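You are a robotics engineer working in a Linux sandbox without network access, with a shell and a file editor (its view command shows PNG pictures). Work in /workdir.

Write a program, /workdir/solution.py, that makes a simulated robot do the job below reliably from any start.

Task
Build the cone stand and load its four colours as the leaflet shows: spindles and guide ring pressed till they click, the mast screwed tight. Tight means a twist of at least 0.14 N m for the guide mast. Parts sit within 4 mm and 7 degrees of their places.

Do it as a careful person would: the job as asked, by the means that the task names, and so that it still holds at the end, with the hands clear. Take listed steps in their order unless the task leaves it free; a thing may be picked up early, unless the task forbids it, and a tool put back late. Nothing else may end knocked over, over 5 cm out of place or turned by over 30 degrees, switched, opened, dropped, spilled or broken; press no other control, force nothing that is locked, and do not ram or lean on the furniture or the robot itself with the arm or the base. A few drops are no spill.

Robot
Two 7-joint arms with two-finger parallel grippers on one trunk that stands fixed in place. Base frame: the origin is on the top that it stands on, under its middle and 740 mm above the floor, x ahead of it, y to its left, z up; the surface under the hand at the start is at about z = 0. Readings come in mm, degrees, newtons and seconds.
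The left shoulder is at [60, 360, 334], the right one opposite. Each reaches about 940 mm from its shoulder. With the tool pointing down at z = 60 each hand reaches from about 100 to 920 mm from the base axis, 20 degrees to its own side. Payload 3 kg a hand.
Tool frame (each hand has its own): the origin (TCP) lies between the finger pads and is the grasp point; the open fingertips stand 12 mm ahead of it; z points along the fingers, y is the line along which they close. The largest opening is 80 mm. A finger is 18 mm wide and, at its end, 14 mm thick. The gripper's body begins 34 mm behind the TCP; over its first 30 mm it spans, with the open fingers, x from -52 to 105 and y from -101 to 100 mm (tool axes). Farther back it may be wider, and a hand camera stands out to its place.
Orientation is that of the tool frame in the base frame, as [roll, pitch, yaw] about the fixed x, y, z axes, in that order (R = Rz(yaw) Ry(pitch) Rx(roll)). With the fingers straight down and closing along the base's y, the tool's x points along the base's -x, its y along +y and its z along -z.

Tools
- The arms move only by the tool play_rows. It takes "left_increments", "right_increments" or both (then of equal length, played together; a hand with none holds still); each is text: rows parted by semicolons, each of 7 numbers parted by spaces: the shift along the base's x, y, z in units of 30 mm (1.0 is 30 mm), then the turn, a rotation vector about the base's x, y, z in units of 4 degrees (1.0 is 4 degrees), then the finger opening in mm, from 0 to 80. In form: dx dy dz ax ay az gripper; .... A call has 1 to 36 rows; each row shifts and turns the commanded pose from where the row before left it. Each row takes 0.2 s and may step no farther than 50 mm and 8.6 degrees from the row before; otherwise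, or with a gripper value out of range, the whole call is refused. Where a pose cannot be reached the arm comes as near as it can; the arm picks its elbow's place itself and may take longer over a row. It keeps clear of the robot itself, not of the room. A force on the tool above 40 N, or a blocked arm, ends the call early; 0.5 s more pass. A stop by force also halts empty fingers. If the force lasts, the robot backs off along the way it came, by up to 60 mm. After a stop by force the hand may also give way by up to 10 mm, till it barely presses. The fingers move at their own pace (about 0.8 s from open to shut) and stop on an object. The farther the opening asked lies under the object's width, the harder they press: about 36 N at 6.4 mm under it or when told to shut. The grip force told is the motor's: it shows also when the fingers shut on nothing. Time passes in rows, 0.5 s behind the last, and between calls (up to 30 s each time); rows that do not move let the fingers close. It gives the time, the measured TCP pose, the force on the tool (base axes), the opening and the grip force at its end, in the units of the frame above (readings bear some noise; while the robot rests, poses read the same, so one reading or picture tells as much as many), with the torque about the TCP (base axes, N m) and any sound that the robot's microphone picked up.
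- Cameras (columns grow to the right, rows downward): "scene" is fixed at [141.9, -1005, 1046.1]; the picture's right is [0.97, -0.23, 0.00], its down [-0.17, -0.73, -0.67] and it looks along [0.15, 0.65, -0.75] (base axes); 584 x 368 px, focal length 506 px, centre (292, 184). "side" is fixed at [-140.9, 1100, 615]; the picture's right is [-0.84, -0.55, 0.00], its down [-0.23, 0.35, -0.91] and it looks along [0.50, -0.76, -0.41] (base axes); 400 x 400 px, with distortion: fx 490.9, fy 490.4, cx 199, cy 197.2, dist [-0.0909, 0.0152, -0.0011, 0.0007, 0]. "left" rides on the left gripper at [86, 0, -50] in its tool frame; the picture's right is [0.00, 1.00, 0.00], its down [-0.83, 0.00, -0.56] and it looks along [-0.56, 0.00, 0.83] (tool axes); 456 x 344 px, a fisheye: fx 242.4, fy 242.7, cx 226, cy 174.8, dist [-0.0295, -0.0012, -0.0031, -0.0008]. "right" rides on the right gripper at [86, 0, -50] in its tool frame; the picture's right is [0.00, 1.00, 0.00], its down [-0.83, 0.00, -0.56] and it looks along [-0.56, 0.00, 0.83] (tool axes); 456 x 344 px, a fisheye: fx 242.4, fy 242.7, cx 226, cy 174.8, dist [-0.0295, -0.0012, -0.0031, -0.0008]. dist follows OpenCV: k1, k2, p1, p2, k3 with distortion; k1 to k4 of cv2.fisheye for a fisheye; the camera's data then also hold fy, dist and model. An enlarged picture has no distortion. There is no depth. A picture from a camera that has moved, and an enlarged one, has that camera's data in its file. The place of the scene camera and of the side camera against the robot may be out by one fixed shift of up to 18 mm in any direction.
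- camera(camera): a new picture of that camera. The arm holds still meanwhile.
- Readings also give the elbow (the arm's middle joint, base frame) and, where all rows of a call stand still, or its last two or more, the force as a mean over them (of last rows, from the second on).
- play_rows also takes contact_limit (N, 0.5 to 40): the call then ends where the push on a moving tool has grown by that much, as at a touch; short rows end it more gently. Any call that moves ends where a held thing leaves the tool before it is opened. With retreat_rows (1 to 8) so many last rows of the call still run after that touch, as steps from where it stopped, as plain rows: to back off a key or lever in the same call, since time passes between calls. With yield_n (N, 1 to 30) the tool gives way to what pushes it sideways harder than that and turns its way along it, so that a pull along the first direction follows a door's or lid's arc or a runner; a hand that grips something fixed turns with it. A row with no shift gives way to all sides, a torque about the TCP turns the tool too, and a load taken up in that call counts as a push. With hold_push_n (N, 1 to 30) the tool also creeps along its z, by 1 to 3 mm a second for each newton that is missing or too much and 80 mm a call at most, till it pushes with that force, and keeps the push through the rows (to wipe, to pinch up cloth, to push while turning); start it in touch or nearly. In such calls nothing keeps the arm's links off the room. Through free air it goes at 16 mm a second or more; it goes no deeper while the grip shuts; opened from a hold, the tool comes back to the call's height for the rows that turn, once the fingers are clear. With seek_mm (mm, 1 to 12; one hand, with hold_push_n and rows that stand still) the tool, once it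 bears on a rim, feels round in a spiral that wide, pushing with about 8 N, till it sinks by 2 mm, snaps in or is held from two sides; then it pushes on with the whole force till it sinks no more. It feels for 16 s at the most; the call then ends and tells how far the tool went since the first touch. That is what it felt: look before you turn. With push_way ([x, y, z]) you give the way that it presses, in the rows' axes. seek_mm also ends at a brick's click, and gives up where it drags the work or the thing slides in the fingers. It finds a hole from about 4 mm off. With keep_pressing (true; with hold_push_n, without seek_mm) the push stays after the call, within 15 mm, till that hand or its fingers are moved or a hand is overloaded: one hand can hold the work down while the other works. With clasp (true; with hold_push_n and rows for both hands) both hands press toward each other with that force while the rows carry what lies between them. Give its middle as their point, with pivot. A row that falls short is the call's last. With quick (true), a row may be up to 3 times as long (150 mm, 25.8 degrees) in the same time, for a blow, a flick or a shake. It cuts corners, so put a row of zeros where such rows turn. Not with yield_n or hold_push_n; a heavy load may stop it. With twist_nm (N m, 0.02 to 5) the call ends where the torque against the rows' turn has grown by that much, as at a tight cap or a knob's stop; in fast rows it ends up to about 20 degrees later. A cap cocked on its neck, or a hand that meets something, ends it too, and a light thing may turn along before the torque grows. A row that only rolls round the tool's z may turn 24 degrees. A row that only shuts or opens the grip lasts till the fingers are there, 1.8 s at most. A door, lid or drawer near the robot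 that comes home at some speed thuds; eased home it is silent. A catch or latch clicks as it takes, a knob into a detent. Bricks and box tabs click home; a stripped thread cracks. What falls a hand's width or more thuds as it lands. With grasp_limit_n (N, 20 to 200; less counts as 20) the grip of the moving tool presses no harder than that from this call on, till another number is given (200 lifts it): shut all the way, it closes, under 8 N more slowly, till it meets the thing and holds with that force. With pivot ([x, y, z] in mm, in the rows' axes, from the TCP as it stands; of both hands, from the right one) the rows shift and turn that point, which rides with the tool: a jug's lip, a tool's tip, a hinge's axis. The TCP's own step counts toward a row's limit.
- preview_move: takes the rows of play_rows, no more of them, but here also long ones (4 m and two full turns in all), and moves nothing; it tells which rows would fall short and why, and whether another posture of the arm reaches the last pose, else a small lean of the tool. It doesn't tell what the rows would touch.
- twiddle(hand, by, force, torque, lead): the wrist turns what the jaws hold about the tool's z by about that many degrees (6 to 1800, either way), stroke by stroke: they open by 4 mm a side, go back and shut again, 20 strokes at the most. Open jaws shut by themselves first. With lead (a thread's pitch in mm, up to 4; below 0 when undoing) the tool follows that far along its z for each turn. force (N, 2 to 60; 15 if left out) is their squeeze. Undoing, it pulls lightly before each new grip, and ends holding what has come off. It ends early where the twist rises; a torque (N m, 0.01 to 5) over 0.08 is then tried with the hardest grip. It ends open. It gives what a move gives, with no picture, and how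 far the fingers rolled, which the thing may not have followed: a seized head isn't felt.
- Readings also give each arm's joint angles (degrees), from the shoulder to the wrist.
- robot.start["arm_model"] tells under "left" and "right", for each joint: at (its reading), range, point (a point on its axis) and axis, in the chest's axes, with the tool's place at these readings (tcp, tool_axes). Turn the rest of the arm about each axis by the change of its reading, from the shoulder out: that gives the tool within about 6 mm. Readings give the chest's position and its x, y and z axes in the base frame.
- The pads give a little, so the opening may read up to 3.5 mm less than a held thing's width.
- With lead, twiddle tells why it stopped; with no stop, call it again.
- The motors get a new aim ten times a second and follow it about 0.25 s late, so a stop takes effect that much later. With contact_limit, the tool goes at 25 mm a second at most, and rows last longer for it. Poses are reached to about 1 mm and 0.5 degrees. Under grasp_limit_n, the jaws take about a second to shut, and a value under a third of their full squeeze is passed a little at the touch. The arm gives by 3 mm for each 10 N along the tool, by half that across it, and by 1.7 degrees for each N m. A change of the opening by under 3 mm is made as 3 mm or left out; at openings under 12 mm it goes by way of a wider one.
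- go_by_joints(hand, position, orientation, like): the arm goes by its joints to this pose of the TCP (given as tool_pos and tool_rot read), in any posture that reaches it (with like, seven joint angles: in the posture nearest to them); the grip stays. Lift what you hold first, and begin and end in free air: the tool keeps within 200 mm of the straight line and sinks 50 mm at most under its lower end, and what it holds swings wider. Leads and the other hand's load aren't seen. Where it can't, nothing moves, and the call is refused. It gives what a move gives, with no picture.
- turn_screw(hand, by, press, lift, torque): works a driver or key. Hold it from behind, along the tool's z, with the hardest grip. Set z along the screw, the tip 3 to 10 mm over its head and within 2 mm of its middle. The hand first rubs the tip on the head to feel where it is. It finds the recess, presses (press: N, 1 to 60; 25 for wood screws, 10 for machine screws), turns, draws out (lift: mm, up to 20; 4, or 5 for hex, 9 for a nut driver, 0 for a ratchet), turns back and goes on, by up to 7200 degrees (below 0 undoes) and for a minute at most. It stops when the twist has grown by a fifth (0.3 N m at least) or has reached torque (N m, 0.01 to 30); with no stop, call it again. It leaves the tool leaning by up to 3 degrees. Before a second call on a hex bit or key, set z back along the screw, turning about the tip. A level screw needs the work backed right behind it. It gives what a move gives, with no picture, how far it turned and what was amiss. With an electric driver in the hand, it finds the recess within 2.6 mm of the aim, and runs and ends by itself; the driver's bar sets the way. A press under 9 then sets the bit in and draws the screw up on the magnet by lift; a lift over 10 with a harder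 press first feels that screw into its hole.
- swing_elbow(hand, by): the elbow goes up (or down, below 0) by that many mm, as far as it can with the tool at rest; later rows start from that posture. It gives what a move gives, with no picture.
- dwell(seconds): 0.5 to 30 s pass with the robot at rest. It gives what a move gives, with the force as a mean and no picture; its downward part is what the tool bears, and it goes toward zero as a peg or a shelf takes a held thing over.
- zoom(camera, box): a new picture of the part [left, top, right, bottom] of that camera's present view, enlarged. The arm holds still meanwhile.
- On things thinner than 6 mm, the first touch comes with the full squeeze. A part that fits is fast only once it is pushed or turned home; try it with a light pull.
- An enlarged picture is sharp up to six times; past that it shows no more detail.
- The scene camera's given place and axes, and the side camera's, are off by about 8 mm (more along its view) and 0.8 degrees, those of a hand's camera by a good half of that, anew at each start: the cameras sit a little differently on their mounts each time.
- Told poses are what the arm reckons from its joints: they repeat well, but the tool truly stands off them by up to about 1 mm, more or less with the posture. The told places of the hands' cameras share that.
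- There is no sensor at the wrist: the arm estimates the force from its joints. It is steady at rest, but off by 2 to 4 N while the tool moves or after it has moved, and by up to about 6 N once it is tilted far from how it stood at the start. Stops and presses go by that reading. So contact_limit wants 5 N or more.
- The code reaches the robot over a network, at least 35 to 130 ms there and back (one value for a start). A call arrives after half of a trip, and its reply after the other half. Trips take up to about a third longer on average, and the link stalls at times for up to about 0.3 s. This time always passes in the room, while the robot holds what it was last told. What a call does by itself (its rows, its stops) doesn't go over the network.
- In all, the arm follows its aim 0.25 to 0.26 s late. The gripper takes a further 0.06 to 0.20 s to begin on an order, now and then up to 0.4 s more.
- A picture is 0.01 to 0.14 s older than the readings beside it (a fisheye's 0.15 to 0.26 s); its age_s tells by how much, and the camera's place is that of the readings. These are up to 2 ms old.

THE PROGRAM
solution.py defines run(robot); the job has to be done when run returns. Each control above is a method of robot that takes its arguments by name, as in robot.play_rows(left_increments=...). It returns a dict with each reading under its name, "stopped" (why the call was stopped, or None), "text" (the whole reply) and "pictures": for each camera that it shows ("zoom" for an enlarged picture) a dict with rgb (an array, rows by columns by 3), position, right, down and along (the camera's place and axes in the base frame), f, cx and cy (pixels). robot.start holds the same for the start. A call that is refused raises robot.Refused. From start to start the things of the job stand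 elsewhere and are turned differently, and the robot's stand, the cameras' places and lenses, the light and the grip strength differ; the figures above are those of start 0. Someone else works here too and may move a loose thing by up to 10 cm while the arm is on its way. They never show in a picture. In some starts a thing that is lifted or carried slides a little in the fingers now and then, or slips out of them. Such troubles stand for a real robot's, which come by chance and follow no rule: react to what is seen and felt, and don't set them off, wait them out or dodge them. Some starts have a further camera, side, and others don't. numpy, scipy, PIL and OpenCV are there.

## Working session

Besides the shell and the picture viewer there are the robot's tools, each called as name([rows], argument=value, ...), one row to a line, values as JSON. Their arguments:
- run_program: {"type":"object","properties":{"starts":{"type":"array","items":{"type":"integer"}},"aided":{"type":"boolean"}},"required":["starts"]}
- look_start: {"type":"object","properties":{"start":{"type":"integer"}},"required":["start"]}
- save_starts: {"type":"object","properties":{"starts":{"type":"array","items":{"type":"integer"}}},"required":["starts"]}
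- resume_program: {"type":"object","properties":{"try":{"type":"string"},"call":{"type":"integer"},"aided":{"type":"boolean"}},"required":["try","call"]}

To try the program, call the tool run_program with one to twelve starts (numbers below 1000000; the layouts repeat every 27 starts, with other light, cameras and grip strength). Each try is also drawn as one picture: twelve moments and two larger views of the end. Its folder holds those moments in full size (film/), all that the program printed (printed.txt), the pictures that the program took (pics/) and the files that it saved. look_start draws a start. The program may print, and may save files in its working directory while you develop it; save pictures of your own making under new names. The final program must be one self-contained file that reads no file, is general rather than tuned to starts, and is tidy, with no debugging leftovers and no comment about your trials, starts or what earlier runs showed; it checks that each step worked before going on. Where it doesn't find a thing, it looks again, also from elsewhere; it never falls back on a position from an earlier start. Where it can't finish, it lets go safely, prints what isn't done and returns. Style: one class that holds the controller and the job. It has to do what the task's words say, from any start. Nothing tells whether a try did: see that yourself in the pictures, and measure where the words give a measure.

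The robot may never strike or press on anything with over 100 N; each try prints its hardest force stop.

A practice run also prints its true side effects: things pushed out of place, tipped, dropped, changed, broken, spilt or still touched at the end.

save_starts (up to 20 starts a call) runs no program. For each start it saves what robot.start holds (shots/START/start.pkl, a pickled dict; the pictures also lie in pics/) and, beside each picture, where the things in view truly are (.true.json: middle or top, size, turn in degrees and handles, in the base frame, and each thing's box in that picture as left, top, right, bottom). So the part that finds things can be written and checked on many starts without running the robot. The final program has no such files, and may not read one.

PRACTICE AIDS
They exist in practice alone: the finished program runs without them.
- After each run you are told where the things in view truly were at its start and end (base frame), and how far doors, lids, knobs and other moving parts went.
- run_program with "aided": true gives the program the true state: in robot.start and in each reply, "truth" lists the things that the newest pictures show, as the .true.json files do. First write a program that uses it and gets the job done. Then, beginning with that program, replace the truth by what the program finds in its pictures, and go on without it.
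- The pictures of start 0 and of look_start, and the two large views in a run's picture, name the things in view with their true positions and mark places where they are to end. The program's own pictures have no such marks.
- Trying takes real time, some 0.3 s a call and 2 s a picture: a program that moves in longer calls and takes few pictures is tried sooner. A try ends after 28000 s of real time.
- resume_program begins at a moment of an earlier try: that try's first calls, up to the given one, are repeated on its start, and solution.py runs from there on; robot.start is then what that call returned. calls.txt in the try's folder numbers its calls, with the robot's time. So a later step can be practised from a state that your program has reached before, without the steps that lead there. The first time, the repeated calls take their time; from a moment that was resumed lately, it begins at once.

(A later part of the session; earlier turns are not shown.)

```bash
cd /workdir; wc -l src/*.py; cat src/00_head.py src/10_arm.py
```

```text
   155 src/00_head.py
   251 src/10_arm.py
   226 src/20_move.py
   313 src/30_see.py
   357 src/40_find.py
   192 src/50_plan.py
   333 src/60_job.py
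  1827 total
"""Builds the cone stand of the leaflet: mast, spindles, felt pads, cones, guide ring.

Lengths are in mm, angles in degrees. A hand pose is [x, y, z, heading, lean]: the heading is the
bearing of the hand's camera side, and a lean above 0 swings the fingers toward that side.
A slab (table, base plate, pin block, leaflet) lies at [x, y, yaw].
"""
import contextlib
import itertools
from types import SimpleNamespace

import cv2
import numpy as np
from scipy.optimize import least_squares
from scipy.spatial.transform import Rotation

HANDS = ("right", "left")
UP = np.array([0.0, 0.0, 1.0])
TABLE, SHELF = ((0.0, 820.0), (-680.0, 680.0)), np.array([720.0, 0.0, 500.0])

# The base plate and the block that holds the loose pins; the plate's x points away from its front.
CORNERS = ((50.0, 50.0), (50.0, -50.0), (-50.0, 50.0), (-50.0, -50.0))
SLABS = {
    "plate": dict(half=(95.0, 95.0), top=15.0, holes=((0.0, 0.0), *CORNERS)),
    "block": dict(half=(125.0, 30.0), top=20.0, holes=tuple((x, 0.0) for x in (-100.0, -50.0, 0.0, 50.0, 100.0)))}
HOLE_RADIUS = 4.2

# The leaflet, and its panel that shows the loaded stand from above.
SHEET_WIDTH, SHEET_LENGTH, SHEET_SLANT = 420.0, 297.0, 27.5
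PANEL_MIDDLE, PANEL_HALF, PANEL_SCALE = np.array([151.0, 67.0]), 45.5, 0.48

# The round parts. Heights are taken along a part's axis from its foot.
#   outline, rims, skin: (radius, height) of its shape, of the circles that show, and of circles on its colour
#   patch: radius or half sides of its coloured patch; sure: the fit that tells it; frame: the radius of a close look
#   grips: heights to hold it at, the first for when it stands; opening, squeeze: the fingers round it and on it
#   entry, home: where its foot meets its seat on the stand and where it ends
#   tilts: how it may come to rest; lying: the height of its foot and its tilt when it lies on its side
ANY_TILT = (0, 20, 40, 55, 68, 80, 90, 98, 110)
PARTS = {
    "mast": dict(
        outline=[(3.9, 0), (3.9, 11), (9, 11), (9, 14), (5, 14), (5, 137), (12, 137), (12, 161), (4, 161), (4, 170.5),
                 (3, 172)],
        rims=[(9, 14), (12, 137), (12, 161), (4, 161), (3, 172)], skin=[(12, 143), (12, 155)],
        patch=12, sure=0.5, frame=100, grips=(148, 118, 85), opening=46, squeeze=0, entry=15, home=4,
        tilts=(0, 40, 55, 68, 76, 83, 89, 95, 102), lying=(8.8, 88.7)),
    "spindle": dict(
        outline=[(3.9, 0), (3.9, 10), (8.5, 10), (8.5, 11.5), (7, 13), (7, 75), (4, 84)],
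        rims=[(8.5, 10), (4, 84)], skin=[(7, 25), (7, 45), (7, 65)],
        patch=(37, 7), sure=0.45, frame=52, grips=(56, 66, 42, 24), opening=36, squeeze=0, entry=15, home=5,
        tilts=ANY_TILT, lying=(8.7, 91.3)),
    "pad": dict(
        outline=[(28, 0), (28, 9)], rims=[(28, 0), (28, 9), (9, 9)], skin=[(14, 9), (23, 9)],
        patch=27, sure=0.6, frame=48, grips=(4.5,), opening=74, squeeze=52.5, entry=89, home=15,
        tilts=(0, 15, 30, 45), lying=None),
    "cone": dict(
        outline=[(28, 0), (28, 3), (21, 4), (21, 12), (26.3, 12), (19, 88), (12, 92), (12, 100)],
        rims=[(28, 3), (26.3, 12), (19, 88), (12, 92), (12, 100), (8, 100)], skin=[(24.5, 30), (22.5, 50), (20.5, 72)],
        patch=24, sure=0.58, frame=72, grips=(76, 55, 32), opening=66, squeeze=0, entry=89, home=24,
        tilts=ANY_TILT, lying=(27.9, 95.9)),
    "ring": dict(
        outline=[(11, 0), (11, 24), (9.5, 26)], rims=[(11, 0), (11, 24), (9.5, 26)], skin=[(11, 20), (6, 26)],
        patch=12, sure=0.42, frame=85, grips=(17,), opening=44, squeeze=0, entry=176, home=165,
        tilts=(0, 10, 20, 32, 45, 60), lying=None)}
PIN_IN_BLOCK = {"mast": 9.0, "spindle": 10.0}
HOOP_RADIUS, HOOP_HEIGHT, HOOP_WIRE, EYE_CIRCLE, EYE_TOP = 68.2, 2.7, 2.0, 65.0, 6.5
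PAD_RELEASE, PAD_GRIP = 60.0, 0.6
DAB_RINGS = ((0.0, 1), (1.5, 6), (3.0, 10), (4.6, 15))
MAST_TWIST, MAST_PITCH = 0.3, 1.25

# Colours beside the white table: hue, its slack, and the ramps (0, 1, 1, 0) of saturation and brightness.
VIVID, ANY = (0.25, 0.45, 2, 3), (0.1, 0.2, 20, 30)
TINTS = {
    "red": (357, 16, VIVID, ANY), "yellow": (46, 16, VIVID, ANY), "green": (130, 36, VIVID, ANY),
    "blue": (224, 22, VIVID, ANY), "orange": (21, 16, (0.4, 0.55, 2, 3), (0.5, 0.7, 20, 30)),
    "teal": (190, 34, (0.08, 0.17, 0.5, 0.6), (0.05, 0.1, 0.62, 0.8)),
    "brown": (22, 24, (0.12, 0.25, 0.6, 0.7), (0.05, 0.1, 0.55, 0.7)),
    "felt": (0, 400, (-2, -1, 0.13, 0.2), (0.28, 0.4, 0.6, 1.05)),
    "black": (0, 400, (-2, -1, 0.17, 0.27), (-2, -1, 0.3, 0.5))}
COLOURS = ("red", "yellow", "green", "blue")
GOOD_FIT, MOVED_AT_MOST = 0.5, 130.0
FALLEN_HEIGHTS = (*range(8, 60, 8), *range(64, 200, 14))
SEARCH_STATIONS = ((360, 0), (360, -260), (360, 260), (190, 0), (400, -490), (400, 490), (580, -400), (580, 300))

# The hand as boxes in the tool frame (low corner, high corner), without the fingers.
HAND_BOXES = np.array([
    [[-21, -102, -100], [21, 102, -34]],
    [[-52, -19, -84], [-20, 19, -42]],
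    [[72, -18, -86], [110, 18, -44]],
    [[20, -6, -98], [85, 6, -62]],
    [[-24, -95, -160], [24, 95, -100]]], float)
PINCH = np.array([0.0, 0.0, 3.5])
CARRY_FLOOR, SLAB_FLOOR, SLIDE_ROOM = 120.0, 25.0, 18.0
MAX_ROWS, MAX_ATTEMPTS, DETOUR = 36, 12, 150.0


class ConeStand:
    """The controller of both arms and their cameras, and the job itself."""

    class Trouble(Exception):
        """A step did not work out; it may be tried again."""

    class Stuck(Exception):
        """The job cannot go on."""

    def __init__(self, robot):
        self.robot = robot
        self.state = dict(robot.start)
        self.settled = True
        self.arms = {hand: self.describe_arm(hand) for hand in HANDS}
        self.slabs = {"table": np.zeros(3), "plate": None, "block": None, "sheet": None}
        self.things = ([self.new_thing("mast", "guide mast", "black")]
                       + [self.new_thing("spindle", "spindle", "black") for _ in CORNERS]
                       + [self.new_thing("pad", "felt pad", "felt") for _ in CORNERS]
                       + [self.new_thing("cone", colour + " cone", colour) for colour in COLOURS]
                       + [self.new_thing("ring", "guide ring", "orange")])
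        self.colour_plan = None

    @staticmethod
    def new_thing(kind, name, tint):
        """A part: where it is (foot, axis, a spoke's way), the place that it is in, and the one it is meant for."""
        return SimpleNamespace(kind=kind, name=name, tint=tint, foot=None, axis=UP, spoke=np.array([1.0, 0, 0]),
                               place=None, goal=None, lost_at=None, fast=False, done=False, tried=[])

    @staticmethod
    def new_place(slab, point, entry, home, tilt=0.0):
        """A place for a part: a point on a slab, the heights of the foot as it enters and as it rests, its tilt."""
        return SimpleNamespace(slab=slab, point=tuple(point), entry=entry, home=home, tilt=tilt)

    # ------------------------------------------------------------------ small geometry

    @staticmethod
    def wrap(angle, period=360.0):
        return (angle + period / 2) % period - period / 2

    @staticmethod
    def unit(vector):
        return vector / np.maximum(np.linalg.norm(vector, axis=-1, keepdims=True), 1e-9)

    @staticmethod
    def bearing(vector):
        return float(np.degrees(np.arctan2(vector[1], vector[0])))

    @staticmethod
    def yawed(angle):
        c, s = np.cos(np.radians(angle)), np.sin(np.radians(angle))
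        return np.array([[c, -s, 0], [s, c, 0], [0, 0, 1]])

    def axes(self, pose):
        """The tool's axes (columns) at a hand pose."""
        c, s = np.cos(np.radians(pose[4])), np.sin(np.radians(pose[4]))
        return self.yawed(pose[3]) @ np.array([[c, 0, s], [0, -1, 0], [s, 0, -c]])

    @staticmethod
    def raised(pose, by):
        return pose + np.array([0, 0, by, 0, 0])

    def frame_along(self, axis):
        first = self.unit(np.cross([0, 1, 0] if abs(axis[1]) < 0.8 else [1, 0, 0], axis))
        return np.array([first, np.cross(axis, first), axis]).T

    @staticmethod
    def tilt(axis):
        return float(np.degrees(np.arccos(np.clip(axis[2], -1, 1))))

    @staticmethod
    def apart(first, second):
        """The level distance between two points."""
        return float(np.hypot(first[0] - second[0], first[1] - second[1]))

    @staticmethod
    def among(thing, things):
        return any(thing is one for one in things)

    def on(self, slab, point, height):
        """A point given in a slab's frame."""
        return np.array([slab[0], slab[1], height]) + self.yawed(slab[2])[:, :2] @ np.asarray(point, float)

    def at(self, place, height):
        return self.on(self.slabs[place.slab], place.point, height)

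    def on_sheet(self, sheet, right, up):
        """A point of the leaflet, given from the middle of its lower edge."""
        slant = np.radians(SHEET_SLANT)
        return self.on(sheet, (up * np.sin(slant), -right), up * np.cos(slant))

    # ------------------------------------------------------------------ readings and kinematics

    def call(self, name, **arguments):
        try:
            reply = getattr(self.robot, name)(**arguments)
        except self.robot.Refused as refusal:
            raise self.Trouble("%s was refused: %s" % (name, refusal)) from None
        self.state.update({key: value for key, value in reply.items() if key != "pictures"})
        self.settled = name in ("camera", "zoom", "dwell")
        return reply

    def measured(self, hand):
        """The tool's place and axes as read."""
        turn = Rotation.from_euler("xyz", self.state[hand + "_tool_rot"], degrees=True)
        return np.array(self.state[hand + "_tool_pos"], float), turn.as_matrix()

    def pose(self, hand):
        place, turn = self.measured(hand)
        heading = self.bearing(turn[:, 1]) + 90
        lean = np.degrees(np.arctan2(turn[2, 0], -turn[2, 2]))
        return np.array([*place, heading, lean])

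    def joints(self, hand):
        return np.array(self.state[hand + "_joint angles"], float)

    def describe_arm(self, hand):
        model, chest = self.state["arm_model"][hand], np.array(self.state["chest position"])
        axis = self.unit(np.array(model["axis"], float))
        cross = np.array([np.cross(np.eye(3), a) for a in axis])
        place, turn = self.measured(hand)
        picture = self.state["pictures"][hand]
        view = np.array([picture["right"], picture["down"], picture["along"]]).T
        return SimpleNamespace(
            at=np.array(model["at"]), limits=np.array(model["range"]), point=np.array(model["point"]) + chest,
            axis=axis, cross=cross, cross2=cross @ cross, tcp=np.array(model["tcp"]) + chest,
            tool=Rotation.from_matrix(np.array(model["tool_axes"]).T).as_matrix(), side=np.sign(axis[0, 2]),
            foot=(np.array(model["point"][0]) + chest) * [1, 1, 0], aim=(place, turn), opening=80.0,
            held=None, facing=None, lens=picture, mount=(turn.T @ (picture["position"] - place), turn.T @ view),
            camera_error=np.zeros(6), white=None, exposure=1.0)

    def forward(self, hand, angles):
        """The tool's place and axes, and a point and the direction of each joint's axis."""
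        arm = self.arms[hand]
        change = np.radians(angles - arm.at)[:, None, None]
        turns = np.eye(3) + np.sin(change) * arm.cross + (1 - np.cos(change)) * arm.cross2
        turn, shift, points, axes = np.eye(3), np.zeros(3), [], []
        for point, axis, step in zip(arm.point, arm.axis, turns):
            points.append(turn @ point + shift)
            axes.append(turn @ axis)
            turn = turn @ step
            shift = points[-1] - turn @ point
        return turn @ arm.tcp + shift, turn @ arm.tool, np.array(points), np.array(axes)

    def wrist_roll(self, hand, pose):
        """The last joint's angle at a pose, with the arm in an upright plane."""
        arm = self.arms[hand]
        middle = arm.limits[6].mean()
        return middle + self.wrap(arm.side * (self.bearing(pose[:3] - arm.foot) + 180 - pose[3]) - middle)

    def joint_room(self, hand, angles):
        limits = self.arms[hand].limits
        return np.minimum(angles - limits[:, 0], limits[:, 1] - angles)

    def solve(self, hand, pose, seed=None):
        """Joint angles for a pose, near the seed or else with the elbow up; None if there are none."""
        arm, goal = self.arms[hand], self.axes(pose)
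        freedom = np.ones(7)
        if seed is None:
            reach = self.apart(pose, arm.foot)
            seed = [arm.side * self.bearing(pose[:3] - arm.foot), reach / 14 - 15, 0, 215 - reach / 5.5, 0, 45,
                    self.wrist_roll(hand, pose)]
            freedom[2] = 0.15
        angles = np.array(seed, float)
        for _ in range(30):
            place, turn, points, axes = self.forward(hand, angles)
            error = np.r_[(pose[:3] - place) / 300, np.cross(turn.T, goal.T).sum(0) / 2]
            if np.linalg.norm(error) < 2e-3:
                return angles if self.joint_room(hand, angles).min() > 1 and angles[3] > 36 else None
            jacobian = np.vstack([np.cross(axes, place - points).T / 300, axes.T]) * freedom
            step = freedom * (jacobian.T @ np.linalg.solve(jacobian @ jacobian.T + 5e-4 * np.eye(6), error))
            angles = angles + np.degrees(step) * min(1.0, 0.4 / np.abs(step).max())
        return None

    # ------------------------------------------------------------------ clearance

    @staticmethod
    def beads(start, end, radius, gap=None):
        """Spheres (x, y, z, radius) along a line."""
        start, end = np.asarray(start, float), np.asarray(end, float)
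        count = int(np.linalg.norm(end - start) / (gap or 0.8 * radius)) + 2
        return np.c_[np.linspace(start, end, count), np.full(count, radius)]

    @staticmethod
    def gap(first, second):
        """The least gap between two sets of spheres."""
        apart = np.linalg.norm(first[:, None, :3] - second[:, :3], axis=2)
        return (apart - first[:, 3:] - second[:, 3]).min(initial=np.inf)

    @staticmethod
    def shape(kind):
        """Spheres that fill a part, in its own frame."""
        around = np.radians(np.arange(0, 360, 15))
        circle = np.c_[np.cos(around), np.sin(around)]
        if kind == "pad":
            return np.c_[23 * circle, np.full(24, 4.5), np.full(24, 5.5)]
        if kind == "ring":
            rim = np.c_[HOOP_RADIUS * circle, np.full(24, 3.0), np.full(24, 5.0)]
            return np.vstack([rim, [[0, 0, 14, 14]]])
        heights, radii = {
            "cone": ([22, 40, 58, 76, 90], [29, 25, 24, 23, 14]),
            "spindle": (range(6, 80, 6), [7.5] * 13),
            "mast": ([*range(6, 140, 7), 145, 153, 167], [6] * 20 + [13.5, 13.5, 5])}[kind]
        return np.array([[0, 0, z, r] for z, r in zip(heights, radii)], float)

    def placed(self, kind, foot, axis):
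        """The spheres of a part that stands on this foot along this axis."""
        spheres = self.shape(kind)
        return np.c_[foot + spheres[:, :3] @ self.frame_along(axis).T, spheres[:, 3]]

    def column(self, hand, shoulder, across):
        """An arm's base, column and shoulder."""
        foot = self.arms[hand].foot
        return np.vstack([self.beads(foot + 20 * UP, foot + 115 * UP, 98, 40), self.beads(foot + 140 * UP, shoulder, 72),
                          self.beads(shoulder - 70 * across, shoulder + 70 * across, 72)])

    def arm_spheres(self, hand, angles):
        """An arm that stands still, with the room that the robot keeps around itself."""
        place, turn, points, axes = self.forward(hand, angles)
        foot, shoulder, elbow, wrist = self.arms[hand].foot, points[1], points[3], points[5]
        return np.vstack([
            self.column(hand, shoulder, axes[1]), self.beads(foot + 20 * UP, foot + [-80, 0, 20], 86),
            self.beads(foot + 210 * UP, shoulder - 65 * axes[1], 70),
            self.beads(shoulder + 65 * axes[1], (shoulder + points[2]) / 2, 70), self.beads(shoulder, points[2], 74),
            self.beads(elbow - 60 * axes[3], elbow + 60 * axes[3], 76), self.beads(elbow, wrist, 80),
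            self.beads(points[6], place, 110)])

    def surroundings(self, hand, without=(), other_angles=None):
        """All that the hand must keep off, as spheres: the trunk, the shelf, the other arm and the work."""
        other = self.other(hand)
        return np.vstack([
            self.beads([0, 0, 10], [0, 0, 60], 66), self.beads([-90, 0, 108], [52, 0, 108], 46),
            self.beads([-3, 0, 115], [-200, 0, 1040], 36), self.beads(SHELF - [0, 700, 0], SHELF + [0, 700, 0], 70),
            self.arm_spheres(other, self.joints(other) if other_angles is None else other_angles),
            self.slab_spheres(), self.standing(without)])

    def slab_spheres(self):
        groups = [np.zeros((0, 4))]
        for name, shape in SLABS.items():
            (length, width), slab = shape["half"], self.slabs[name]
            for y in np.linspace(12 - width, width - 12, int(width / 7)) if slab is not None else ():
                ends = [self.on(slab, (x, y), shape["top"] - 12) for x in (12 - length, length - 12)]
                groups.append(self.beads(*ends, 12, 14))
        return np.vstack(groups)

    def part_spheres(self, without=()):
        return np.vstack([np.zeros((0, 4))] + [self.placed(thing.kind, thing.foot, thing.axis) for thing in self.things
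                                               if thing.foot is not None and not self.among(thing, without)])

    def standing(self, without=()):
        """The spheres of the leaflet and of the parts whose places are known."""
        groups, sheet = [self.part_spheres(without)], self.slabs["sheet"]
        for up in np.arange(0, SHEET_LENGTH + 5, 20) if sheet is not None else ():
            ends = [self.on_sheet(sheet, right, up) for right in (-SHEET_WIDTH / 2, SHEET_WIDTH / 2)]
            groups.append(self.beads(*ends, 14, 20))
        return np.vstack(groups)

    def ground(self, points):
        """The top of the highest slab under any of these points."""
        return max([0.0] + [shape["top"] for name, shape in SLABS.items() if np.any(np.all(
            np.abs(((points - self.slabs[name]) @ self.yawed(self.slabs[name][2]))[:, :2]) < np.add(shape["half"], 2),
            axis=1))])

    @staticmethod
    def hand_boxes(opening):
        half = opening / 2
        return np.concatenate([HAND_BOXES, [
            [[-9, half, -8], [9, half + 14, 12]], [[-9, -half - 14, -8], [9, -half, 12]],
            [[-11, half, -34], [11, half + 27, -8]], [[-11, -half - 27, -34], [11, -half, -8]]]])

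    def hand_gap(self, pose, spheres, opening):
        """The least gap between the hand alone and these spheres."""
        boxes, local = self.hand_boxes(opening), (spheres[:, :3] - pose[:3]) @ self.axes(pose)
        outside = np.maximum(np.maximum(boxes[:, 0] - local[:, None], local[:, None] - boxes[:, 1]), 0)
        return (np.linalg.norm(outside, axis=2).min(1) - spheres[:, 3]).min(initial=np.inf)

    def clearance(self, hand, angles, pose, spheres, opening, load=None):
        """The least gap between the arm, with its load (spheres in the tool frame), and these spheres."""
        _, _, points, axes = self.forward(hand, angles)
        place, turn, boxes = pose[:3], self.axes(pose), self.hand_boxes(opening)
        middles, halves = boxes.mean(1), (boxes[:, 1] - boxes[:, 0]) / 2
        lowest = place[2] + middles @ turn[2] - halves @ np.abs(turn[2])
        if lowest.min() < 0.5:
            return lowest.min() - 0.5
        gaps = [lowest[:len(HAND_BOXES)].min()]
        near = np.vstack([spheres, self.column(hand, points[1], axes[1])])
        near = near[np.linalg.norm(near[:, :3] - place, axis=1) < 260 + near[:, 3]]
        gaps.append(self.hand_gap(pose, near, opening))
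        if load is not None:
            gaps.append(self.gap(np.c_[place + load[:, :3] @ turn.T, load[:, 3]], near))
        elbow, wrist, sideways = points[3], points[5], axes[5]
        middle = (elbow + wrist) / 2
        links = [(place - 105 * turn[:, 2], place - 140 * turn[:, 2], 34),
                 (place - 145 * turn[:, 2], place - 215 * turn[:, 2], 47), (points[6], wrist, 52),
                 (wrist, wrist + 55 * sideways, 56), (wrist + 70 * sideways, middle + 70 * sideways, 46),
                 (middle, elbow, 64), (elbow - 55 * axes[3], elbow + 55 * axes[3], 62), (points[2], points[1], 62)]
        for start, end, radius in links:
            along = end - start
            share = np.clip((spheres[:, :3] - start) @ along / (along @ along), 0, 1)
            apart = np.linalg.norm(spheres[:, :3] - start - share[:, None] * along, axis=1)
            gaps += [(apart - spheres[:, 3]).min() - radius, min(start[2], end[2]) - radius]
        return min(gaps)

    def sweep(self, hand, poses, angles, spheres, opening, load=None):
        """The least clearance along these poses and the joint angles at their end (None: out of reach)."""
        least = np.inf
        for pose in poses:
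            angles = self.solve(hand, pose, angles)
            if angles is None:
                return -np.inf, None
            least = min(least, self.clearance(hand, angles, pose, spheres, opening, load))
        return least, angles
```

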